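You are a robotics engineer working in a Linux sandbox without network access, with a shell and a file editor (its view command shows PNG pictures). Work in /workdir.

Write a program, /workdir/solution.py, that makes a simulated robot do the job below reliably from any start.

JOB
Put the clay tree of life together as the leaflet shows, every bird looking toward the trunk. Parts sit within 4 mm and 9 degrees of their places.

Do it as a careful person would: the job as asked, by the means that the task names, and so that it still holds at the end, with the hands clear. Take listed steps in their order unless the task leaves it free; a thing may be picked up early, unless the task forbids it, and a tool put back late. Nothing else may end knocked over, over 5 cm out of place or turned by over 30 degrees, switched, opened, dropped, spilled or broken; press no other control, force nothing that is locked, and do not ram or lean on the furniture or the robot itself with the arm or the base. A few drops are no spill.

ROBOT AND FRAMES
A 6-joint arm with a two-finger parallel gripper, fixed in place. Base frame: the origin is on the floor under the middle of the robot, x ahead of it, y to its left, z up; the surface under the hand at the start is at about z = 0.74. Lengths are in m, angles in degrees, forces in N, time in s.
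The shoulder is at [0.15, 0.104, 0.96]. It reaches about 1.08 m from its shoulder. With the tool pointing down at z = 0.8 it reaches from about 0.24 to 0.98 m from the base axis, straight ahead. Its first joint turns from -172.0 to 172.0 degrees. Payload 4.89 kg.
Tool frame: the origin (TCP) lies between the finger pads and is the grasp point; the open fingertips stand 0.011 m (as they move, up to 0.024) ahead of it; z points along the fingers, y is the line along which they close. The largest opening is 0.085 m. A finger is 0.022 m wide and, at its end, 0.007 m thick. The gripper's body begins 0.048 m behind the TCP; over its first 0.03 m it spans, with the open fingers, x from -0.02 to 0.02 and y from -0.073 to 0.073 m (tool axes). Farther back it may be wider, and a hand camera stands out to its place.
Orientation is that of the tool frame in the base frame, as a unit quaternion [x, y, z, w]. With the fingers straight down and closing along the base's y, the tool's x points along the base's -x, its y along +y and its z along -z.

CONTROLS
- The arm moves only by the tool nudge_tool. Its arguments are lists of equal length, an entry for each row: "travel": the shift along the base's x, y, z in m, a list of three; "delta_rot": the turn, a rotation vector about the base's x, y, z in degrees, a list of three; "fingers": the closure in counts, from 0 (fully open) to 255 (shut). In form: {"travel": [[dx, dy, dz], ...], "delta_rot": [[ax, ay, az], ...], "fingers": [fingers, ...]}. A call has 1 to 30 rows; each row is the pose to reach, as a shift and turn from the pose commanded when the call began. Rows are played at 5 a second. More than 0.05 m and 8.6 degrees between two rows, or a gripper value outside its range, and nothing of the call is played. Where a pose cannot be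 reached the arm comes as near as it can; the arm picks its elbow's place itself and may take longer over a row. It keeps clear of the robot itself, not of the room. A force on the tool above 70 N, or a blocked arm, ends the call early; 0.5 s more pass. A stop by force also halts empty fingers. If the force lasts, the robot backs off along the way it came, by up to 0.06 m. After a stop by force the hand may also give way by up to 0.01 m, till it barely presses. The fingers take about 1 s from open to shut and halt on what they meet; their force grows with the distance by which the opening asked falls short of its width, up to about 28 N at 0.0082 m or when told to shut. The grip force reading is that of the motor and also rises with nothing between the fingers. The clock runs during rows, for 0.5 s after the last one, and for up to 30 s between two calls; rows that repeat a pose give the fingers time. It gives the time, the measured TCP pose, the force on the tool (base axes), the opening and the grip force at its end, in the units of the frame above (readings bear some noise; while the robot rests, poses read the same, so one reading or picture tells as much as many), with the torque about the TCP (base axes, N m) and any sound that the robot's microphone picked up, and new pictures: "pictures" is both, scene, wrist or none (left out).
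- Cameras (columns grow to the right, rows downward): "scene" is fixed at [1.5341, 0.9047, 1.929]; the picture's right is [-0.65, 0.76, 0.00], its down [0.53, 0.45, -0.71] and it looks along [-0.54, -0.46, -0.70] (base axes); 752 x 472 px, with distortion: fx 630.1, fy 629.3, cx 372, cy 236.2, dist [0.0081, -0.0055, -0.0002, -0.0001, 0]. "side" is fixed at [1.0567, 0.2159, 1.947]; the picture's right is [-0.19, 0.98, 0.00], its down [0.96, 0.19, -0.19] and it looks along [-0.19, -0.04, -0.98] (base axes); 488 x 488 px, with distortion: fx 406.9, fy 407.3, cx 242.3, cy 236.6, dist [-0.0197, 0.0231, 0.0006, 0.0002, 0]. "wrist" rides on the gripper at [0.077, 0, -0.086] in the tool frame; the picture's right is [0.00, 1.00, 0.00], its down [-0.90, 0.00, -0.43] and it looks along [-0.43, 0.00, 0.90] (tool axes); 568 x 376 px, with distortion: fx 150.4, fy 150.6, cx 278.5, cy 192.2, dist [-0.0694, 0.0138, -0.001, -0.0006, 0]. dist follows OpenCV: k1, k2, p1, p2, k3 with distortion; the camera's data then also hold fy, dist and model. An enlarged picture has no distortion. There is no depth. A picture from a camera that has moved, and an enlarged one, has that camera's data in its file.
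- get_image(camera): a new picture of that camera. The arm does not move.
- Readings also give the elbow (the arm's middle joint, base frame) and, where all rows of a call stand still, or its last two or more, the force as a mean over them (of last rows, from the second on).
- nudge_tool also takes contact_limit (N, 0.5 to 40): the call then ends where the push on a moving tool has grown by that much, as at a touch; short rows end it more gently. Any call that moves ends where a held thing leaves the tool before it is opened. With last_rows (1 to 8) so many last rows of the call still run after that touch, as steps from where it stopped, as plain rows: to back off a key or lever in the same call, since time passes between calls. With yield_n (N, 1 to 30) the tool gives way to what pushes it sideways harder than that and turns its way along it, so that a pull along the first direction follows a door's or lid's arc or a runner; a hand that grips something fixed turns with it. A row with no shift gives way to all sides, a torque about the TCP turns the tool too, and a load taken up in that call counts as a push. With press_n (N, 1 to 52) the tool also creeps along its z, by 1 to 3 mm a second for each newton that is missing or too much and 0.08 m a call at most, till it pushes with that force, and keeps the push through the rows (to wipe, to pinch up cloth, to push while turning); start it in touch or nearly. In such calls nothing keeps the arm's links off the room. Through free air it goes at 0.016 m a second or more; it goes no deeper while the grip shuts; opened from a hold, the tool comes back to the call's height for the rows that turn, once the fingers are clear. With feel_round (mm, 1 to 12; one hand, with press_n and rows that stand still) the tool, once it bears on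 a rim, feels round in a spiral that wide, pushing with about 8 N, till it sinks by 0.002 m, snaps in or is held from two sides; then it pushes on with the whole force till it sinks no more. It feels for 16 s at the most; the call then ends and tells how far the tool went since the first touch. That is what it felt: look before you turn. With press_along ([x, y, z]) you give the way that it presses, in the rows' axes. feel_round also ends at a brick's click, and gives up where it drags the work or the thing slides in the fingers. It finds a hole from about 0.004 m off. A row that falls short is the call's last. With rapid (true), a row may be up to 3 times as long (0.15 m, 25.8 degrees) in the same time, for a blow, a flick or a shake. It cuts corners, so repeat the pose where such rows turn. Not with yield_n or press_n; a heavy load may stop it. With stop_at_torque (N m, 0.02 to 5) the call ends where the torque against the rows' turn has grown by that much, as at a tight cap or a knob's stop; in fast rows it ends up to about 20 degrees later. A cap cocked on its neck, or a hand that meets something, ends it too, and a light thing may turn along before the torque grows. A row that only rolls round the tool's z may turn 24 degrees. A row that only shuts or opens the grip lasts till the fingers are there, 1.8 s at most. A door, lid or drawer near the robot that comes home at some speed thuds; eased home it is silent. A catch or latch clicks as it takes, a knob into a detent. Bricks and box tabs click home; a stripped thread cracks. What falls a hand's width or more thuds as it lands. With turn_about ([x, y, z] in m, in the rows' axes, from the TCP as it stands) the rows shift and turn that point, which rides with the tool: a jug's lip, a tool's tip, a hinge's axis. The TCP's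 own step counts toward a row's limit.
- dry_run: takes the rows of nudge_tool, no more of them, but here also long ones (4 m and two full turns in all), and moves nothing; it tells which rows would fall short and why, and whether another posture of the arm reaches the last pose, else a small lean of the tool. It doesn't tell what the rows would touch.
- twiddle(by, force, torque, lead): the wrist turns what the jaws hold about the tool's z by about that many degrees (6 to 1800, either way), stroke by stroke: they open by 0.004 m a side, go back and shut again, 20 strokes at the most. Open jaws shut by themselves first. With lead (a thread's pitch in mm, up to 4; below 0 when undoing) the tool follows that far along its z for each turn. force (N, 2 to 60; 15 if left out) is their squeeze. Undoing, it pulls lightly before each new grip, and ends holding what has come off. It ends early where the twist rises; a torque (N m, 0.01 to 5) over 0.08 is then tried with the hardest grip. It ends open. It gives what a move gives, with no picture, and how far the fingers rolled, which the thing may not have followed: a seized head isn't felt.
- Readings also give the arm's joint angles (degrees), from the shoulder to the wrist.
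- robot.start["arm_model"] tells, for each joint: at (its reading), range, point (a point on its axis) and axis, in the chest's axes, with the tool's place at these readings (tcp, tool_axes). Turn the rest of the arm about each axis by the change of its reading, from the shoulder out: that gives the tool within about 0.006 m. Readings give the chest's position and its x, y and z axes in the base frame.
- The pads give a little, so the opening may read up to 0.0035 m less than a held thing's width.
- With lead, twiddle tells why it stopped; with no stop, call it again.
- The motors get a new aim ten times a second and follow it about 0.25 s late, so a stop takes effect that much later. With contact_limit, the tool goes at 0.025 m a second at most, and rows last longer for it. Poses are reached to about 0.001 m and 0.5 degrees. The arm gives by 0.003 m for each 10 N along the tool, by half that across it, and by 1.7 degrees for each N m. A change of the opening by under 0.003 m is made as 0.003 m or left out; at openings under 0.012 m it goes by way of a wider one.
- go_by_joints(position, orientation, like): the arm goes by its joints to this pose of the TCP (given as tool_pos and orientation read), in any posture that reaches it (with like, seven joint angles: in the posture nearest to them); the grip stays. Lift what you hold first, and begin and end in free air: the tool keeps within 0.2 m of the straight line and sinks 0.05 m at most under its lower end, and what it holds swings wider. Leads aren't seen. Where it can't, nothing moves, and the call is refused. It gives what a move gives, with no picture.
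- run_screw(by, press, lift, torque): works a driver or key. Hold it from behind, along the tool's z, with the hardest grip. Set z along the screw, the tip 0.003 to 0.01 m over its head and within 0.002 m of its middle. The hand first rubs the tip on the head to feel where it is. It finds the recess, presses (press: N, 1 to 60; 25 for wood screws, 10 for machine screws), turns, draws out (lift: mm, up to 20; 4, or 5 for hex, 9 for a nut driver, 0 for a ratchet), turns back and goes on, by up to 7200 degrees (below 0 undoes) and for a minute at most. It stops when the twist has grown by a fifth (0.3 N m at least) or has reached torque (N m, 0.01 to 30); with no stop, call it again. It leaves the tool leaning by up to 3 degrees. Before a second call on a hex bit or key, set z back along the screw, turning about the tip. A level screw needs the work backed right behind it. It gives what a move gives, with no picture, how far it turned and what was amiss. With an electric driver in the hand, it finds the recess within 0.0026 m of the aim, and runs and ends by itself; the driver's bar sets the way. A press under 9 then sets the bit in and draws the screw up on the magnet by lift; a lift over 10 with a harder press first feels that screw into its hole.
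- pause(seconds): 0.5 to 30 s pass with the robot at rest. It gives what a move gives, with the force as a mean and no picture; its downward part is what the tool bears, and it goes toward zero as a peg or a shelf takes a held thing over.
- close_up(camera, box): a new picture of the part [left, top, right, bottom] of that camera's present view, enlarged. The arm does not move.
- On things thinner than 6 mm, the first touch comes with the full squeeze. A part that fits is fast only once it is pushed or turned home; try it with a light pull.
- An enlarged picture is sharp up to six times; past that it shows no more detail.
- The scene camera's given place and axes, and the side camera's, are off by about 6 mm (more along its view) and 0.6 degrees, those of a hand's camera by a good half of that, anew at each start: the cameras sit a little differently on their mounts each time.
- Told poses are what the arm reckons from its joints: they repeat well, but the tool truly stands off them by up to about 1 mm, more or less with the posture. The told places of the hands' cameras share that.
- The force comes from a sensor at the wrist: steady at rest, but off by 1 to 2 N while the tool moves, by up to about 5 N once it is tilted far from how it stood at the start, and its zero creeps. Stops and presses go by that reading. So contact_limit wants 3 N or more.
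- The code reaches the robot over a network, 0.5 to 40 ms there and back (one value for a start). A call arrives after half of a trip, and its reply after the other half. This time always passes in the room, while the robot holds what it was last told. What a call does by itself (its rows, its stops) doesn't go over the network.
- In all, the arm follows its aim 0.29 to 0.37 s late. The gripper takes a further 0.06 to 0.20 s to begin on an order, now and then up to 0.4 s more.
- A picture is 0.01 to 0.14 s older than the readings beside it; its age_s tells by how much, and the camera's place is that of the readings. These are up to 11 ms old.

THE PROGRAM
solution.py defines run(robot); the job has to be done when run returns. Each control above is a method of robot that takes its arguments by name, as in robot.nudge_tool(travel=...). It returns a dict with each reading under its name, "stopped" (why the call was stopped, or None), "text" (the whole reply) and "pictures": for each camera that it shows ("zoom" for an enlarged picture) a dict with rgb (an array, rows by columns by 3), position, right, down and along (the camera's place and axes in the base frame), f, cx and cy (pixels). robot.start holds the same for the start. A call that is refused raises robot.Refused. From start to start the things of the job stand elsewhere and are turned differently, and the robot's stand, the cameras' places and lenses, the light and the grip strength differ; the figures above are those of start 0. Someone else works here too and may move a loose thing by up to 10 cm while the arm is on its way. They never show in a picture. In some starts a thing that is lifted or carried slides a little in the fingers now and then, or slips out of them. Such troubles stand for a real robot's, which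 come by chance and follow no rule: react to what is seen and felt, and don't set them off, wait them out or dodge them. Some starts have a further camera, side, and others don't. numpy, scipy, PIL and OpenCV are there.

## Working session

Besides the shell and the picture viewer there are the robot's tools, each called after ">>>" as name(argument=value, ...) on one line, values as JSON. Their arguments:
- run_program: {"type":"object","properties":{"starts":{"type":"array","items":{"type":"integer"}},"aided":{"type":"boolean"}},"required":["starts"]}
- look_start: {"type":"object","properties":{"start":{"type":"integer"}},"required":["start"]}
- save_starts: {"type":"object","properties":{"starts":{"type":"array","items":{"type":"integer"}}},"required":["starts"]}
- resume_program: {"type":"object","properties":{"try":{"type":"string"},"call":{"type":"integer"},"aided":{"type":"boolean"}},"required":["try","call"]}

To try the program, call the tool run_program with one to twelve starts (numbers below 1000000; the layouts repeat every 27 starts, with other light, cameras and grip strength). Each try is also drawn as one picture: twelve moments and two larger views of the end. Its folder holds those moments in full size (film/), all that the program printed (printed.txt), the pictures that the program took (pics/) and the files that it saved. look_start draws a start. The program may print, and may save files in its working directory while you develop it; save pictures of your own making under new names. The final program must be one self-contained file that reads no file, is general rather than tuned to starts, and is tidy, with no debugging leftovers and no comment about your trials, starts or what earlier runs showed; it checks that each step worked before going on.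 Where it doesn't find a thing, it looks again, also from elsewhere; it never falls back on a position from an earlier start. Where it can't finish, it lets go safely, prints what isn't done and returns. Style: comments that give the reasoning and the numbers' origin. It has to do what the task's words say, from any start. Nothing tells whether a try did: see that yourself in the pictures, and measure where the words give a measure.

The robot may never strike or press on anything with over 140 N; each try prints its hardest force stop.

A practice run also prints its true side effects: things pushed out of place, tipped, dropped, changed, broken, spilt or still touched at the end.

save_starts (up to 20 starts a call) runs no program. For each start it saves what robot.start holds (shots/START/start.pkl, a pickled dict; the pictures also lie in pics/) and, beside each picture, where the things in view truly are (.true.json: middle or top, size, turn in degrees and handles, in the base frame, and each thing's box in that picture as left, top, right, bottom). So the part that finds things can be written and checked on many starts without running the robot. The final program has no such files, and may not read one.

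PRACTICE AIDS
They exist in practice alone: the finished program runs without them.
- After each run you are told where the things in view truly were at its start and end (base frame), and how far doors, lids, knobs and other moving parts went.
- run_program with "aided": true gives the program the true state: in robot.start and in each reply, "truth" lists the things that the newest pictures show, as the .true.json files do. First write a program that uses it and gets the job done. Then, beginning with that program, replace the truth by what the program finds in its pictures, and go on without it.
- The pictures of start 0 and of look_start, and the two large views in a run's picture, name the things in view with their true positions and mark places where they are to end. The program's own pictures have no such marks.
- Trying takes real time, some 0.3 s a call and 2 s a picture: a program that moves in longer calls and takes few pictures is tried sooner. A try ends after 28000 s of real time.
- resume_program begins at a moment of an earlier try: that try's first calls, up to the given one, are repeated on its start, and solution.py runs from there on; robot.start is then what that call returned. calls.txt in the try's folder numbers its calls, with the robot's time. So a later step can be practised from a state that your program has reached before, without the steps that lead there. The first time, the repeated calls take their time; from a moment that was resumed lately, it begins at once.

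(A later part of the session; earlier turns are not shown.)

```bash
cd /workdir/dev; sed -n 286,336p p8_job.py; echo -------; cat p5_scene.py
```

```text
            arm.feel(shifted(tool, -Z * 6 * MM), 0.6 * MM, 3)
        early = (40 if isinstance(move.grasp, Snatch) else 8) * MM  # a snatched part may hang askew
        if arm.tool[2, 3] > tool[2, 3] + early or not move.grasp.holds_at(arm.width):
            arm.follow([shifted(tool, Z * LIFT)], 0.015)
            raise Mishap(f'the {thing.kind.name} could not be set down')
        self.let_go(LIFT)
        thing.place = scene.rested(thing.shape, thing.place if thing.lies else upright(thing.place))
        self.confirm(thing)

    def slide(self, move):
        """Draws the thing in the fingers over the ground, as far as it will come."""
        thing = self.scene.held
        try:
            self.arm.feel(shifted(self.arm.aim, (move.goal - thing.place)[:3, 3]), 3 * MM, 6)
        finally:
            self.let_go(LIFT)
            thing.doubtful = True

    # ----- Measuring the tree -----

    def relocate(self, slot, place):
        """Gives a part on the tree a new pose, and takes along what it carries."""
        change = place @ inverse(slot.thing.place)
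        for other in [self.root] + self.steps:
            if other.thing and other.rests_on(slot):
                other.thing.place = change @ other.thing.place

    def refit(self, slot, views):
        """Measures a part on the tree and returns the share of its edges that match. It stands
        level at the height that the parts below give it, which one view could not tell as well.
        A bough may have swung by some degrees in the play of its joints; a trunk hardly shows its spin."""
        thing, start = slot.thing, upright(slot.thing.place)
        if slot.parent:
            start[2, 3] = slot.seat()[2, 3]
        info = trust((0.5, 0.5, 0.03), (0.03, 0.03, 0.1 if 'trunk' in thing.kind.name else 2))
        best = None
        for twist in (0, 2, -2, 4, -4) if 'bough' in thing.kind.name else (0,):
            self.relocate(slot, start @ turn(Z, twist))
            found = fit(thing.shape, thing.place, views, self.scene.shapes(thing), (4, 2, 1), info=info)
            best = found if best is None or found.agreement > best.agreement + 0.05 else best
            if best.agreement > 0.75:
                break
        self.relocate(slot, best.place if best.agreement > 0.35 else start)
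        return best.agreement if best.count > 20 else 0.5  # what is hidden is taken on trust

    def views_of_tree(self):
        """Views of the whole tree from both of its broad sides."""
        foot = self.scene.foot.place
        top = max(slot.thing.centre[2] for slot in [self.root] + self.steps if slot.thing) - foot[2, 3] + 0.04
        box = apply(foot, cube(Z * top / 2, (0.16, 0.04, top / 2)))
        return [view for side in (90, -90) for view in
-------


# ---------------------------------------------------------------------------
# What is on the table, and finding it in pictures
# ---------------------------------------------------------------------------

class Thing:
    def __init__(self, kind, place):
        self.kind, self.shape, self.place = kind, kind.shape, place
        self.slot = None  # where it sits on the tree, once it does
        self.doubtful = False  # whether it needs a closer look before it is taken
        self.views = []  # such closer looks
        self.shifts = 0  # how often it has been moved about on the board

    @property
    def centre(self):
        return apply(self.place, self.shape.centre)

    @property
    def tilt(self):
        return angle(self.place[:3, 2], Z)

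    @property
    def stands(self):
        return self.tilt < 2 + 2 * self.kind.lean

    @property
    def lies(self):
        return self.tilt > 30


def upright(place):
    """The pose with its z axis swung to the vertical."""
    return pose(place[:3, 3], rotation(swing(place[:3, 2], Z)) @ place[:3, :3])


def highest(results):
    """The best of some (merit, pose) pairs."""
    return max(results, key=lambda result: result[0], default=(0, None))


class Clues:
    """How much each pixel of a view speaks for (up to 1) or against (-0.5) each colour.
    A colour that the board or the table has too counts for little."""

    def __init__(self, view, screens):
        self.view = view
        hsv = to_hsv(view.rgb / view.grey)
        self.like = np.array([likeness(hsv, colour) for colour in range(len(COLOURS))])
        ground = self.like[[COLOUR_NAMES.index('board'), COLOUR_NAMES.index('wood')]].max(0)
        self.votes = self.like * (1.5 - 0.7 * ground) - 0.5
        self.open = np.ones(ground.shape, bool)
        for shape, place in screens + view.screens:
            self.open &= ~view.silhouette(shape, place, 2)
        self.open[[0, -1]] = self.open[:, [0, -1]] = False

    def claim(self, shape, place):
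        """Takes the pixels that a known thing explains out of the search."""
        own = self.like[np.unique(shape.colour[:-1])].max(0) > 0.2
        own = np.uint8(self.view.silhouette(shape, place, 2) & own)
        self.open &= cv2.dilate(own, np.ones((3, 3), np.uint8)) == 0  # with its blurred border

    def spots(self, colour, size, height):
        """(strength, pixel) of the blobs of a colour that are about `size` in radius."""
        view = self.view
        sigma = size / view.pixel_size(view.on_plane(view.size / 2, height)[0])
        shrink = max(sigma / 4, 1)
        paint = np.float32(np.maximum(self.votes[colour], 0) * self.open)
        paint = cv2.resize(paint, None, fx=1 / shrink, fy=1 / shrink, interpolation=cv2.INTER_AREA)
        blob = cv2.GaussianBlur(paint, (0, 0), sigma / shrink) - cv2.GaussianBlur(paint, (0, 0), 2.5 * sigma / shrink)
        rows, columns = np.nonzero((blob == cv2.dilate(blob, np.ones((9, 9), np.uint8))) & (blob > 0.03))
        return [(blob[r, c], (np.array([c, r]) + 0.5) * shrink) for r, c in zip(rows, columns)]

    def tally(self, shape, place, shifts):
        """For each shift of the shape: the mean vote for its colours, and the share of it in sight."""
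        view, centre = self.view, apply(place, shape.centre)
        if not view.inside(view.project(centre), -0.7 * shape.radius / view.pixel_size(centre)):
            return np.zeros((2, len(shifts)))
        box = view.project(apply(place, shape.points[::9]))
        low, high = box.min(0), box.max(0) + 1
        pixels = pixel_grid(low, high, np.sqrt(np.prod(high - low)) / 22).reshape(-1, 2)
        colour = shape.cast(place, view.eye, view.rays(pixels))[1]
        at = pixels[colour >= 0] + (view.project(centre + shifts) - view.project(centre))[:, None]
        x, y = np.moveaxis(np.clip(np.round(at), 0, view.size - 1).astype(int), -1, 0)
        seen = self.open[y, x]
        return np.array([(self.votes[colour[colour >= 0], y, x] * seen).sum(1), seen.sum(1)]) / max(x.shape[1], 1)


def colour_match(shape, place, clues, reach=0.0):
    """The best mean vote within `reach` of a pose, and the pose that gets it."""
    steps = np.linspace(-reach, reach, 13 if reach else 1)
    shifts = np.array([(x, y, 0) for x in steps for y in steps])
    votes, seen = sum(c.tally(shape, place, shifts) for c in clues)
    score = votes / np.maximum(seen, 0.8)
    return score.max(), shifted(place, shifts[score.argmax()])


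@functools.lru_cache(None)
def attitudes(kind, standing):
    """The ways in which a part may stand or lie, in steps of about 10 mm at its rim."""
    step = min(20, np.degrees(10 * MM / kind.shape.radius))
    if standing:
        return [turn(Z, spin) for spin in np.arange(0, kind.symmetry or step, step)]
    points = kind.shape.points - kind.shape.points.mean(0)
    rests = [turn(X, 180)] if kind.name == 'cup' else []
    for spin in np.arange(0, kind.symmetry or 1, 180 if 'bough' in kind.name else 45):
        # On its side it comes to rest where its middle is lowest.
        leans = [turn(X, lean) @ turn(Z, spin) for lean in range(70, 112, 3)]
        rests.append(max(leans, key=lambda lean: apply(lean, points)[:, 2].min()))
    return [turn(Z, yaw) @ rest for rest in rests for yaw in np.arange(0, 360, step)]


class Scene:
    def __init__(self, board):
        self.board, self.leaflet, self.things = board, None, []
        self.held = None  # the thing in the fingers, which is not among the things meanwhile
        self.phantoms = []  # chance matches that a closer look did not bear out
        self.caution = 0.0  # further room for the arm's links, once one of them has touched something
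        self.least_merit = 0.7  # what a match needs to count as a part; see `judge`

    @property
    def level(self):
        return self.board[2, 3]

    @property
    def foot(self):
        return next((thing for thing in self.things if thing.kind.name == 'foot'), None)

    def over_board(self, points, inset=0.0):
        return np.all(abs(apply(inverse(self.board), points)[..., :2]) < BOARD_HALF - inset, -1)

    def on_table(self, point):
        """Whether a point is over the table round the board, and not behind the leaflet."""
        (x, y, _), (along, behind, _) = (apply(inverse(place), point) for place in (self.board, self.leaflet))
        return abs(x) < 0.7 and -0.2 < y < 0.4 and not (abs(along) < 0.23 and behind > 0.01)

    def ground(self, points, inset=0.0):
        return self.level - BOARD_THICKNESS * ~self.over_board(points, inset)

    def rested(self, shape, place):
        """The pose raised or lowered until the shape touches the board or the table."""
        points = apply(place, shape.points)
        return shifted(place, -Z * (points[:, 2] - self.ground(points, 2 * MM)).min())

    def screens(self):
        return [] if self.leaflet is None else [(LEAFLET, self.leaflet)]

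    def shapes(self, *skip):
        """(shape, pose) of everything that stands on the board or the table."""
        return ([(t.shape, t.place) for t in self.things if t not in skip] + self.screens()
                + [(shape, self.board @ place) for shape, place in FITTINGS])

    def later(self, gone, new=()):
        """A scene as it would be without some things and with others."""
        scene = copy.copy(self)
        scene.things = [thing for thing in self.things if thing not in gone] + list(new)
        return scene

    def loose(self, kind=None):
        return [t for t in self.things if t.slot is None and t.kind.holds and kind in (None, t.kind)]

    def neighbours(self, things):
        """The other loose things within the hand's span of these, the nearest first."""
        def distance(other):
            points = apply(other.place, other.shape.points[::9])
            return min(np.linalg.norm(points - thing.centre, axis=1).min() for thing in things)

        return sorted((t for t in self.loose() if t not in things and distance(t) < 0.075), key=distance)

    def settle(self, kind, place, views, others, spans, standing):
        """Fits a part that rests on the ground, which fixes its distance from the camera."""
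        for holder in apply(self.board, HOLDERS):
            # From above, a candle is hard to tell from its pale holder; but that fixes its lower end.
            if standing and kind.name == 'candle' and np.linalg.norm(holder - place[:3, 3]) < 13 * MM:
                return fit(kind.shape, pose(holder), views, others, (2, 1), info=trust((0.5, 0.5, 0.3), 0.7))
        info = trust((20, 20, 0.3), (kind.lean, kind.lean, 20)) if standing else trust((20, 20, 1.5), 15)
        for span in spans:
            prior = self.rested(kind.shape, upright(place) if standing else place)
            start = pose(prior[:3, 3], place[:3, :3]) if standing else place
            found = fit(kind.shape, start, views, others, (span,), prior, info)
            place = found.place
        return found

    def judge(self, kind, place, clues, others, spans, standing):
        """(merit, pose) after a fit. The merit adds up matching edges and colours: a true
        part gets about 0.8 to 1.4, a chance match under 0.7."""
        shape, found = kind.shape, self.settle(kind, place, [c.view for c in clues], others, spans, standing)
        centre = apply(found.place, shape.centre)
        for thing in self.things:  # two things cannot fill the same space
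            if np.linalg.norm(apply(thing.place, thing.shape.points) - centre, axis=1).min() < 5 * MM:
                return 0, None
        edges = found.agreement * min(1, found.count / 120)
        return edges + colour_match(shape, found.place, clues)[0] / 2, found.place

    def identify(self, kind, guesses, clues, standing):
        """The best (merit, pose) near the guessed poses. Colours narrow them down for the fit."""
        shape, others = kind.shape, self.shapes()
        ranked = [colour_match(shape, guess, clues, max(12 * MM, kind.spot)) for guess in guesses]
        ranked.sort(key=lambda r: -r[0])
        spans = (shape.radius / MM / 25 + 2, 3, 2)
        least = 0 if kind.name == 'foot' else 0.12  # clay is so like wood that its votes are weak
        best = highest(self.judge(kind, place, clues, others, spans, standing)
                       for score, place in ranked[:3 if standing else 6] if score > max(least, ranked[0][0] - 0.15))
        if standing and 0.3 < best[0] < 1 and kind.name != 'foot':  # perhaps it leans on something
            leaning = self.judge(kind, best[1], clues, others, (8, 6, 4, 3, 2), False)
            best = leaning if leaning[0] > best[0] + 0.15 else best
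        return best

    def guesses(self, kind, colour, view, pixel, standing):
        """Poses in which a part shows the middle of its patch of this colour at the pixel."""
        shape = kind.shape
        patch = np.vstack([points for points, c in zip(shape.skins, shape.colour) if c == colour]).mean(0)
        for attitude in attitudes(kind, standing):
            offset, lowest = apply(attitude, patch), apply(attitude, shape.points[::3])[:, 2].min()
            for level in (self.level, self.level - BOARD_THICKNESS):
                place = shifted(attitude, view.on_plane(pixel, level - lowest + offset[2])[0] - offset)
                centre = apply(place, shape.centre)
                if level in (self.ground(centre, 15 * MM), self.ground(centre, -10 * MM)):
                    yield place

    def seeds(self, kind, clues, near):
        """The strongest spots of a part's key colours that lie on the table, no two together."""
        height = self.level + kind.shape.centre[2] * 0.7
        spots = [(strength, colour, c.view, pixel) for c in clues for colour in kind.keys
                 for strength, pixel in c.spots(colour, kind.spot, height)]
        seeds, taken = [], []
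        for _, colour, view, pixel in sorted(spots, key=lambda s: -s[0]):
            point = view.on_plane(pixel, height)[0]
            if not (self.over_board(point) if kind.name == 'foot' else self.on_table(point)):
                continue
            if near is not None and np.linalg.norm((point - near)[:2]) > kind.shape.radius + 25 * MM:
                continue
            if all(np.linalg.norm(point - other) > 2 * kind.spot + 4 * MM for other in taken):
                seeds.append((colour, view, pixel))
                taken.append(point)
        return seeds[:3 + 3 * len(kind.keys)]

    def find_one(self, kind, clues, near=None):
        """The best (merit, pose) of a kind among the unclaimed pixels. Most parts stand,
        so other attitudes are tried only if no spot is a good standing one."""
        seeds, best = self.seeds(kind, clues, near), (0, None)
        for standing in (True, False)[:1 if kind.name == 'foot' else 2]:
            for seed in seeds[:None if standing else 5]:
                found = self.identify(kind, list(self.guesses(kind, *seed, standing)), clues, standing)
                best = highest([best, found])
                if best[0] > 1.15:
                    break
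            if best[0] > 1 and Thing(kind, best[1]).stands:
                break
        return best

    def clues(self, views):
        """Clues in which the known things have claimed their pixels."""
        clues = [Clues(view, self.screens()) for view in views]
        for thing, c in itertools.product(self.things + self.phantoms, clues):
            c.claim(thing.shape, thing.place)
        return clues

    def missing(self):
        known = [thing.kind for thing in self.things + [self.held] if thing]
        return [kind for kind in KINDS.values() for _ in range(kind.count - known.count(kind))]

    def search(self, views, kinds):
        """Adds a part of each of these kinds, if one can be seen in the views."""
        clues = self.clues(views)
        for kind in kinds:
            merit, place = self.find_one(kind, clues)
            if merit > self.least_merit:
                thing = Thing(kind, place)
                # One view cannot tell the attitude of a part that lies, nor its level at the board's edge.
                thing.doubtful = merit < 0.8 or not thing.stands or not self.over_board(place[:3, 3], 8 * MM)
                self.things.append(thing)
                for c in clues:
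                    c.claim(kind.shape, place)

    def has_vanished(self, thing, views):
        """Whether a thing's place is in sight, and shows neither its edges nor its colours."""
        clues = [Clues(view, self.screens()) for view in views]
        for c, other in itertools.product(clues, self.things):
            if other is not thing and other.slot and not thing.slot:
                c.open &= ~c.view.silhouette(other.shape, other.place)
        seen = sum(c.tally(thing.shape, thing.place, np.zeros((1, 3)))[1, 0] for c in clues)
        edges = fit(thing.shape, thing.place, views, self.shapes(thing), (2,), info=trust(1, 2)).agreement
        merit = edges + colour_match(thing.shape, thing.place, clues, 1.5 * MM)[0] / 2
        return seen > 0.5 and merit < (0.35 if thing.slot else 0.45)

    def has_stranger(self, view, point):
        """Whether something coloured is on the board near a point where nothing should be."""
        hsv = to_hsv(view.rgb / view.grey)
        odd = (hsv[..., 1] > 0.3) & (hsv[..., 2] > 0.2) & view.silhouette(HAND_ROOM, pose(point))
        odd &= view.silhouette(BOARD, self.board) & ~view.silhouette(BOARD_RIM, self.board)
        pixel = view.pixel_size(point)
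        for shape, place in self.shapes() + view.screens:
            odd &= ~view.silhouette(shape, place, 5 * MM / pixel + 2)
        odd = cv2.morphologyEx(np.uint8(odd), cv2.MORPH_OPEN, np.ones((3, 3), np.uint8))
        return odd.sum() * (pixel / MM) ** 2 > 80  # mm^2; the least part shows about 150


def find_board(views, level, shoulder):
    """(merit, rough pose) of the board: the rectangle in the arm's reach that is grey inside and has
    wood around it, on a map of the table's plane with 6 mm cells. A perfect match would get 2."""
    cell, half = 6 * MM, 230
    grid = pixel_grid((-half, -half), (half + 1, half + 1), 1) * cell
    points = np.dstack([grid + shoulder[:2], np.full(grid.shape[:2], level)])
    grey, wood, weight = np.zeros((3,) + grid.shape[:2], np.float32)
    for view in views:
        pixels = view.project(points)
        colours = view.sample(pixels)
        hue, _, value = np.moveaxis(to_hsv(colours), -1, 0)
        warmth = 1 - colours[..., 2] / np.maximum(value, 0.01)  # under any cast the board has little of it
        seen, pale = view.inside(pixels, 2) & (value > 0.35), np.clip((0.24 - warmth) / 0.06, -1, 1)
        grey += seen * pale
        wood += seen * np.where(abs(hue - 30) < 16, -pale, -np.maximum(pale, 0))
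        weight += seen
    maps, size = np.dstack([grey, wood]) / np.maximum(weight, 1)[..., None], np.int32(np.round(2 * BOARD_HALF / cell))
    in_reach = abs(np.linalg.norm(grid, axis=2) - 0.65) < 0.3

    def best_at(yaw):
        matrix = cv2.getRotationMatrix2D((half, half), float(yaw), 1)
        turned = cv2.warpAffine(maps, matrix, in_reach.shape)
        inner, outer = (cv2.boxFilter(turned, -1, tuple(size + extra), normalize=False) for extra in (0, 8))
        score = in_reach * (inner[..., 0] / size.prod() + (outer - inner)[..., 1] / ((size + 8).prod() - size.prod()))
        row, column = np.unravel_index(score.argmax(), score.shape)
        middle = (cv2.invertAffineTransform(matrix) @ (column, row, 1) - half) * cell + shoulder[:2]
        return score.max(), pose((*middle, level)) @ turn(Z, yaw)

    merit, board = highest(best_at(yaw) for yaw in np.arange(0, 180, 1.5))
    return merit, board @ turn(Z, 180 * (board[:2, 1] @ (board[:3, 3] - shoulder)[:2] > 0))  # y toward the robot


def board_grey(views, board):
    return np.median(np.vstack([view.rgb[view.silhouette(BOARD, board)] for view in views]), 0).astype(np.float32)


def find_leaflet(views, board):
    """The best fit of the leaflet along the board's near edge."""
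    info = trust((50, 20, 0.3), (0.05, 0.05, 3), board)
    fits = [fit(LEAFLET, board @ pose((x, 0.197, -0.009)), views, (), (25, 12, 5), info=info)
            for x in np.arange(-0.2, 0.21, 0.04)]
    return max(fits, key=lambda found: found.agreement)


def tenon_direction(foot, views):
    """The foot's leaves repeat every 30 degrees. Of these six ways, the tenon lies in the
    one whose edges and creases show the strongest shading."""
    probe = Shape(tenon('clay', 0, 43, 18, 12, 16) + block('wood', (-8, -5, 58), (8, 5, 59.05)))

    def shading(place):
        steps = []
        for view in views:
            found = outline(view, probe, place, view.screens)
            if found is not None:
                pixels, normals = found[:2]
                near, far = view.sample(np.array([pixels - 2 * normals, pixels + 2 * normals]))
                steps.append(np.minimum(abs(near - far).sum(1), 0.4).mean())
        return sum(steps)

    return max((foot @ turn(Z, spin) for spin in range(0, 180, 30)), key=shading)
```

```bash
cd /workdir/dev; cat p6_plan.py
```

```text
# ---------------------------------------------------------------------------
# Planning: clearances, routes, viewpoints and grasps
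# ---------------------------------------------------------------------------

LIFT = 90 * MM  # clears the tallest loose part (79 mm), wherever it may have been moved to
SNUG = 1.5 * MM  # the least clearance accepted beside the fingers


class Room:
    """Clearances between the robot and the things in a scene."""

    CAP = 22 * MM  # more room than this is all the same

    def __init__(self, scene, shoulder, *skip):
        self.scene, self.shoulder = scene, shoulder
        shapes = scene.shapes(*skip)
        # The leaflet is measured less well than the parts, so a copy 3 mm before it pads it.
        shapes += [(shape, place @ pose((0, -2 * MM, 2 * MM))) for shape, place in scene.screens()]
        self.cloud = np.vstack([apply(place, shape.points) for shape, place in shapes]).astype(np.float32)
        self.cloud = self.cloud[np.argsort(-self.cloud[:, 2])]
        self.depths, self.known = -self.cloud[:, 2], {}

    def above(self, height):
        return self.cloud[:np.searchsorted(self.depths, np.float32(-height))]

    def around(self, shape, place):
        """The points that come near a shape's box, in the shape's frame."""
        points = self.above(apply(place, shape.centre + CORNERS * (shape.high - shape.centre))[:, 2].min() - self.CAP)
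        local = apply(np.float32(inverse(place)), points)
        x, y, z = (abs(local - shape.centre) < shape.high - shape.centre + self.CAP).T
        return local[x & y & z]

    def for_arm(self, posture):
        """The links' clearance. As their model is rough, the last 15 mm count for a third."""
        gaps = [posture.links[3:, :, 2].min() - 0.06 - self.scene.level]
        for (start, end), (shares, radii) in zip(posture.links, posture.PROFILES):
            radii = np.multiply(radii, MM) + self.scene.caution
            points = self.above(min(start[2], end[2]) - radii.max() - self.CAP - 10 * MM) - start
            share = np.clip(points @ (end - start) / np.sum((end - start) ** 2), 0, 1)
            distances = np.sqrt(((points - share[:, None] * (end - start)) ** 2).sum(1))
            gaps.append((distances - np.interp(share, shares, radii)).min(initial=1))
        return max(min(gaps) - 10 * MM, min(gaps) / 3)

    def clearance(self, tool, opening, held=None):
        """The least clearance at a pose. `held` is the shape in the hand and its pose in the tool frame."""
        hand = hand_shape(round(opening / MM))
        corners = apply(tool, hand.corners)
        # The ground's level is well known, and brushing it does no harm: it gets 2 mm of grace.
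        gap = min((corners[:, 2] - self.scene.ground(corners, -3 * MM)).min() + 2 * MM, self.CAP)
        if gap > 0:
            gap = min(gap, hand.gap(self.around(hand, tool)))
        if gap > 0:
            gap = min(gap, self.for_arm(Posture(tool, self.shoulder)))
        if gap > 0 and held:
            shape, points = held[0], self.around(held[0], tool @ held[1])
            outside = np.maximum(np.maximum(shape.low - points, points - shape.high), 0)
            gap = min(gap, np.linalg.norm(outside, axis=1).min(initial=1))
        return gap

    def at(self, tool, opening, held=None):
        """The clearance at a pose to work in: below 0 if the arm cannot take it with ease."""
        return self.clearance(tool, opening, held) if Posture(tool, self.shoulder).valid else -1

    def along(self, tool, opening, way):
        """The least clearance between a pose and the end of a shift from it."""
        key = np.round(np.r_[tool[:3].ravel(), opening, way] * 2000).astype(int).tobytes()
            gap = self.CAP
            for share in (0, 1, 0.1, 0.22, 0.38, 0.56, 0.77):
                if gap >= SNUG:
                    gap = min(gap, self.at(shifted(tool, way * share), opening))
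            self.known[key] = gap

    def lowest(self, tool, opening, held=None):
        """The height over the board of the lowest point of the hand and its load."""
        heights = [apply(tool, hand_shape(round(opening / MM)).corners)[:, 2].min()]
        heights += [apply(tool @ held[1], held[0].points[::5])[:, 2].min()] if held else []
        return min(heights) - self.scene.level

    def arches(self, start, goal, opening, held):
        """Free paths of closely spaced poses from start to goal, the lowest first. The joints move
        evenly, which keeps them in range, while the path is raised: by lifting the shoulder,
        which suits a stretched arm, or straight up, which suits a folded one."""
        first, last = (Posture(tool, self.shoulder).angles for tool in (start, goal))
        ends = [0.7 * self.clearance(tool, opening, held) - 0.5 * MM for tool in (start, goal)]
        floor = min([self.lowest(tool, opening, held) for tool in (start, goal)] + [LIFT]) - 6 * MM
        share = np.linspace(0, 1, 121)[:, None]
        level, arch = first + (last - first) * share ** 2 * (3 - 2 * share), np.sin(np.pi * share)
        for degrees, metres in ((0, 0), (2, 0), (5, 0), (9, 0), (0, 0.08), (14, 0), (0, 0.14), (20, 0),
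                                (0, 0.2), (28, 0), (0, 0.28), (38, 0), (50, 0)):
            path = [shifted(tool_at(angles, self.shoulder), rise)
                    for angles, rise in zip(level - arch * (0, degrees, 0, 0, 0, 0), arch * Z * metres)]
            if metres and not all(Posture(tool, self.shoulder).valid for tool in path[10:-10:10]):
                continue
            gone = np.cumsum([0] + [np.dot(apart(a, b), (1, 2 * MM)) for a, b in zip(path, path[1:])])
            # Near its ends a path may be as tight as they are.
            need = np.minimum(np.minimum(ends[0] + 0.15 * gone, ends[1] + 0.15 * (gone[-1] - gone)), 20 * MM)
            checks = np.unique(gone // (15 * MM), return_index=True)[1][1:]
            if all(self.lowest(path[i], opening, held) > floor
                   and self.clearance(path[i], opening, held) > max(need[i], 0) for i in checks[np.argsort(checks % 7)]):
                yield path

    def routes(self, start, goal, opening, held):
        """Free paths from start to goal, if need be by way of poses above or behind both ends."""
        def ways(tool):
            yield tool
            least = min(self.clearance(tool, opening, held), SNUG) - 0.1 * MM
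            back = unit(Z + unit(self.shoulder - tool[:3, 3]))
            for way in (0.05 * Z, 0.13 * Z, -0.08 * tool[:3, 2], 0.1 * back):
                if (self.at(shifted(tool, way), opening, held) > SNUG and
                        all(self.clearance(shifted(tool, way * k / 5), opening, held) > least for k in range(1, 5))):
                    yield shifted(tool, way)

        for first in ways(start):
            for last in ways(goal):
                for path in self.arches(first, last, opening, held):
                    yield path + [goal]

    def viewpoints(self, point, distance, azimuth, zenith, camera, opening):
        """Tool poses from which the point is in sight, nearest to a wanted direction first.
        The point is put 18 degrees off the tool's axis: there the fingers do not hide it."""
        options = [(abs(turned) / 45 + abs(lean - zenith) / 15 + 2 * abs(scale - 1), turned, lean, scale)
                   for turned in range(-165, 181, 15) for lean in range(5, 61, 5) for scale in (1, 1.2, 1.45)]
        for _, turned, lean, scale in sorted(options):
            frame = rotation(Z * (azimuth + turned + 180))
            axes, toward_eye = frame @ rotation(Y * (18 - lean)) @ DOWN, frame @ rotation(Y * -lean) @ Z
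            tool = pose(point + toward_eye * distance * scale - axes @ camera, axes)
            if self.lowest(tool, opening) > LIFT and self.at(tool, opening) > 15 * MM:
                yield tool


class Grasp:
    """A pose of the tool in a part's frame. The tool is turned by `azimuth` about the part's
    axis and pitched about its own y; a pitch above 0 raises the camera's side."""

    def __init__(self, shape, hold, azimuth, pitch, depth, aside, cost):
        height, _, width, _, _, self.manner = hold
        axes = rotation(Z * azimuth) @ rotation(Y * pitch) @ DOWN
        self.shape, self.width, self.azimuth, self.pitch, self.cost = shape, width * MM, azimuth, pitch, cost
        self.tool = pose(Z * height * MM - axes @ (aside * MM, 0, tip_length(self.width) - depth * MM), axes)
        # On the tree the camera has to look down on the joint, not along the bough.
        self.for_tree = self.manner == FIRM and -15 <= pitch <= 40

    @property
    def overlap(self):
        """How far the fingers reach along the part, from its nearest point to their tips."""
        return tip_length(self.width) - apply(inverse(self.tool), self.shape.points)[:, 2].min()

    def holds_at(self, width):
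        """Whether the fingers, shut to this width, may have the part as planned."""
        return 0.7 * self.width - MM < width < self.opening - 6 * MM

    def opening(self):
        """The opening that passes the part with 4.5 mm to spare on each side; None if the
        hand would meet the part anywhere but at the hold."""
        points = apply(inverse(self.tool), self.shape.points)
        if self.manner != SWIVEL:
            shut = hand_shape(round(self.width / MM) + 3)
            return self.width + 9 * MM if shut.gap(points) > 0.5 * MM else None
        x, y = abs(points[:, :2].T)
        passed = (points[:, 2] < tip_length(self.width)) & (x < 30 * MM) & (y < self.width / 2 + 16 * MM)
        return max(2 * y[passed].max(), self.width) + 9 * MM


@functools.lru_cache(None)
def grasps(kind, sideways=False):
    """All grasps of a kind, the best first: along its axis, or across it to shift a part that
    lies, and in the middle of the pads. A corner of the pads keeps a pitched hand off the ground."""
    found = []
    for hold in kind.holds:
        _, depth, _, directions, cost, manner = hold
        azimuths = sorted({(side * d + back) % 360 for d in directions for side in (1, -1) for back in (0, 180)})
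        leans = range(-70, 71, 10)
        pitches = [(0, lean) for lean in leans]
        if sideways:
            pitches = [(side, lean) for side in (90, -90) for lean in leans if manner != SWIVEL]
        for azimuth, (side, lean) in itertools.product(azimuths, pitches):
            pads = [(depth, 0, 0)]
            if sideways or abs(lean) > 15:
                pads += [(4, 0, 0.4), (4, 4, 0.6), (4, -4, 0.6), (3, 7.5, 1), (3, -7.5, 1)]
            found += [Grasp(kind.shape, hold, azimuth, side + lean, deep, aside, cost + abs(lean) / 30 + extra)
                      for deep, aside, extra in pads]
    return sorted(found, key=lambda grasp: grasp.cost)


@functools.lru_cache(None)
def tugs(kind):
    """Grasps of a lying part by the rim of its base, with the corners of the pads. They keep
    the arm about 10 mm higher than any that could lift it."""
    base = kind.shape.points[kind.shape.points[:, 2] < 3 * MM]
    hold = (2, 0, 2 * base[:, 1].max() / MM, ANY, 0, TUG)
    return [Grasp(kind.shape, hold, azimuth, side * (90 + lean), 0, -7.5 * side, lean / 30)
            for lean in range(20, 51, 5) for azimuth in range(0, 360, 5) for side in (1, -1)]


class Snatch(Grasp):
    """A pinch that takes no heed of the part's axes."""

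    def __init__(self, shape, tool, width, cost):
        self.shape, self.tool, self.width, self.cost = shape, tool, width, cost
        self.manner, self.azimuth, self.pitch = PINCH, 0, 0


def snatches(thing):
    """Grasps from about above of a part that has fallen anyhow, the best first: wherever the
    pads meet it face on, and at two spots so nearly opposite that friction holds it."""
    shape, found = thing.shape, []
    leans = [(0, 0)] + list(itertools.product((12, 24, 36, 48), range(0, 360, 30)))
    for (lean, toward), roll in itertools.product(leans, range(0, 180, 10)):
        axes = thing.place[:3, :3].T @ rotation(rotation(Z * toward) @ Y * lean) @ rotation(Z * roll) @ DOWN
        points = (shape.points - shape.centre) @ axes / MM
        for aside, tips in itertools.product(range(-48, 49, 8), (-3, 3, 9)):
            swept = points[(abs(points[:, 0] - aside) < PAD_WIDTH / MM / 2) & (points[:, 2] < tips)]
            if len(swept) < 30:
                continue
            left, right = (swept[side * swept[:, 1] > (side * swept[:, 1]).max() - 0.5].mean(0) for side in (-1, 1))
            width, middle = right[1] - left[1], (left + right) / 2
            if (8 < width < 70 and angle(right - left, Y) < 12 and max(left[2], right[2]) < tips - 3
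                    and abs(middle[0] - aside) < 7):
                tcp = np.array([aside * MM, middle[1] * MM, tips * MM - tip_length(width * MM)])
                found += [Snatch(shape, pose(shape.centre + axes @ tcp, axes) @ turn(Z, back), width * MM,
                                 (lean + abs(middle[0]) + angle(right - left, Y)) / 30) for back in (0, 180)]
    return sorted(found, key=lambda grasp: grasp.cost)


class Move:
    """How a thing gets to a goal pose: the grasp, and the way out of its present place."""

    def __init__(self, cost, thing, grasp, way, goal):
        self.cost, self.thing, self.grasp, self.way, self.goal = cost, thing, grasp, way, goal


def crowding(gap):
    """The cost of a clearance; none from 4 mm on."""
    return np.inf if gap < SNUG else max(4 - gap / MM, 0) * 0.6


class Planner:
    """Plans moves of one thing."""

    def __init__(self, scene, shoulder, thing):
        self.scene, self.shoulder, self.thing = scene, shoulder, thing
        self.with_it, self.without = Room(scene, shoulder), Room(scene, shoulder, thing)

    def access(self, grasp):
        """(cost, way) of getting at the thing: from straight above or, if something hangs
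        over it, along the fingers."""
        if self.thing is self.scene.held:
            return 0, Z * LIFT
        tool = self.thing.place @ grasp.tool
        if not Posture(tool, self.shoulder).valid or grasp.opening is None:
            return np.inf, None
        shut = self.without.at(tool, grasp.width)
        ways = [(0, Z * (LIFT + self.scene.level - self.scene.ground(self.thing.centre, 10 * MM)))]
        if shut < SNUG:
            return np.inf, None
        if angle(tool[:3, 2], -Z) > 15:
            ways.append((2, 0.11 * unit(Z * 0.2 - tool[:3, 2])))
        for extra, way in ways:
            gap = min(shut, self.with_it.along(tool, grasp.opening, way))
            held = (self.thing.shape, inverse(grasp.tool))
            if gap >= SNUG and self.without.at(shifted(tool, way), grasp.width, held) > SNUG:
                return extra + crowding(gap), way
        return np.inf, None

    def best(self, options, goals, rise=lambda grasp: LIFT, limit=np.inf):
        """The cheapest move, or None. `goals` gives the (cost, pose) pairs open to a grasp."""
        best = None
        for grasp in options:
            if grasp.cost >= limit:
                break
            cost, way = self.access(grasp)
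            if way is None:
                continue
            roll = Posture(self.thing.place @ grasp.tool, self.shoulder).angles[5]
            cost += grasp.cost + abs(roll) / 900
            for extra, goal in goals(grasp):
                tool = goal @ grasp.tool
                total = cost + extra + abs(Posture(tool, self.shoulder).angles[5] - roll) / 900
                if total < limit:
                    gap = self.without.along(tool, grasp.opening, Z * rise(grasp))
                    total += crowding(min(gap, self.without.at(tool, grasp.width)) if gap >= SNUG else gap)
                if total < limit:
                    best, limit = Move(total, self.thing, grasp, way, goal), total - 0.05
        return best

    def onto_tree(self, slot):
        """A move straight into the slot. The goal is given as a pose on the tree as it stands."""
        kind, seat = self.thing.kind, slot.seat()
        outward = (seat - self.scene.foot.place)[:3, 3] * (slot.lever > 0)

        def goals(grasp):
            first = 0 if kind.symmetry else -grasp.azimuth  # a round part goes on with the fingers beside the bough
            places = [seat @ turn(Z, first + back) for back in range(0, 360, kind.symmetry or 180)]
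            # From the trunk's side the camera sees less of the joint.
            return [(0.3 * ((place @ grasp.tool)[:2, 0] @ outward[:2] < 0), place) for place in places]

        return self.best([g for g in grasps(kind) if g.for_tree], goals, lambda grasp: hover_height(kind, grasp), 3.5)

    def free_spots(self, radius, count):
        """Places on the board with room all round, in easy reach even when the tree stands complete."""
        points = apply(self.scene.board, np.insert(pixel_grid((-0.38, -0.12), (0.39, 0.13), 0.02).reshape(-1, 2), 2, 0, 1))
        free = self.footprints.query(points[:, :2])[0]
        x, y, _ = abs(apply(inverse(self.scene.foot.place), points).T)
        beside_tree = np.hypot(np.maximum(x - 0.15, 0), y)
        reach = np.linalg.norm((points - self.shoulder)[:, :2], axis=1)
        merit = (np.minimum(free - radius, 0.05) + np.minimum(beside_tree, 0.13) / 2 - np.maximum(reach - 0.72, 0) / 3
                 - np.linalg.norm(points - self.thing.centre, axis=1) / 50)
        spots = []
        for i in np.argsort(-merit):
            if (free[i] > radius + 12 * MM and beside_tree[i] > 0.065 and len(spots) < count
                    and all(np.linalg.norm(points[i] - other) > 0.07 for other in spots)
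                    and self.in_the_end.for_arm(Posture(pose(points[i] + Z * 0.03, DOWN), self.shoulder)) > SNUG):
                spots.append(points[i])
        return spots

    def in_the_end(self):
        root = Slot('foot', None, 0, 0, 0)
        root.thing = self.scene.foot
        tree = [Thing(slot.kind, slot.seat()) for slot in leaflet_steps(root)]
        return Room(self.scene.later(self.scene.things, tree), self.shoulder)

    def footprints(self):
        return cKDTree(self.without.cloud[::3, :2])

    def places(self, attitude):
        """(cost, pose) pairs for the thing in this attitude at the free spots, turned every way.
        A bough is too long for a free circle, so there its whole outline is tried."""
        shape, found = self.thing.shape, []
        points = apply(attitude, shape.points)
        middle = np.r_[apply(attitude, shape.centre)[:2], points[:, 2].min()]
        radius = np.linalg.norm((points - middle)[:, :2], axis=1).max()
        long = radius > 0.1
        for rank, spot in enumerate(self.free_spots(0.02, 8) if long else self.free_spots(round(radius, 3), 4)):
            for yaw in range(0, 360, 15 if long else 45):
                place = pose(spot) @ turn(Z, yaw) @ shifted(attitude, -middle)
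                if not long or self.footprints.query(apply(place, shape.points[::7])[:, :2])[0].min() > 12 * MM:
                    found.append((rank / 10, place))
        return found

    def onto_board(self):
        """A move that stands the thing upright at a free spot, to be taken anew from there."""
        goals = functools.lru_cache(None)(lambda azimuth: self.places(turn(Z, -azimuth)))
        return self.best(grasps(self.thing.kind), lambda grasp: goals(grasp.azimuth))

    def out_of_hand(self, move):
        """A move that ends a broken-off one at a free spot."""
        return self.best([move.grasp], lambda grasp: self.places(pose(axes=move.goal[:3, :3])))

    def turned_over_board(self):
        """A move that lays a lying thing down again where, and turned so that, it can be stood up."""
        thing = self.thing
        for _, goal in self.places(pose(axes=thing.place[:3, :3]))[:16 if thing.lies else 0]:
            move = self.best(grasps(thing.kind, True), lambda grasp: [(0, goal)])
            if move:
                there = Thing(thing.kind, goal)
                if Planner(self.scene.later([thing], [there]), self.shoulder, there).onto_board():
                    return move
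        return None

    def drawn_nearer(self):
        """A move that slides a lying thing 40 mm toward the arm, clear of others and of the board's edge."""
        thing, ground = self.thing, self.scene.ground
        points = apply(thing.place, thing.shape.points[::5])
        toward = unit((self.shoulder - thing.centre) * (1, 1, 0))
        ways = [rotation(Z * turned) @ toward * 0.04 for turned in (0, 25, -25, 50, -50)]
        goals = [(0, shifted(thing.place, way)) for way in ways
                 if self.footprints.query((points + way)[:, :2])[0].min() > 15 * MM
                 and np.all(ground(points + way, -10 * MM) <= ground(points).max())]
        return self.best(tugs(thing.kind), lambda grasp: goals) if thing.lies else None

    def snatched_away(self):
        """A move that gets the thing, by any grasp at all, to a free spot."""
        goals = self.places(pose(axes=self.thing.place[:3, :3]))
        return self.best(snatches(self.thing), lambda grasp: goals)

    def grasp_cost(self, limit):
        """The cost of the cheapest way to take hold of the thing, up to a limit."""
        for grasp in grasps(self.thing.kind):
            if grasp.cost < limit:
                limit = min(limit, grasp.cost + self.access(grasp)[0])
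        return limit


def hover_height(kind, grasp):
    """How far over its seat a part waits: above its neighbours (45 mm), and so high that
    the fingers are clear of it when they come back there."""
    return max(52 * MM, kind.shape.high[2] - apply(grasp.tool, Z * tip_length(grasp.width))[2] + 14 * MM)
```

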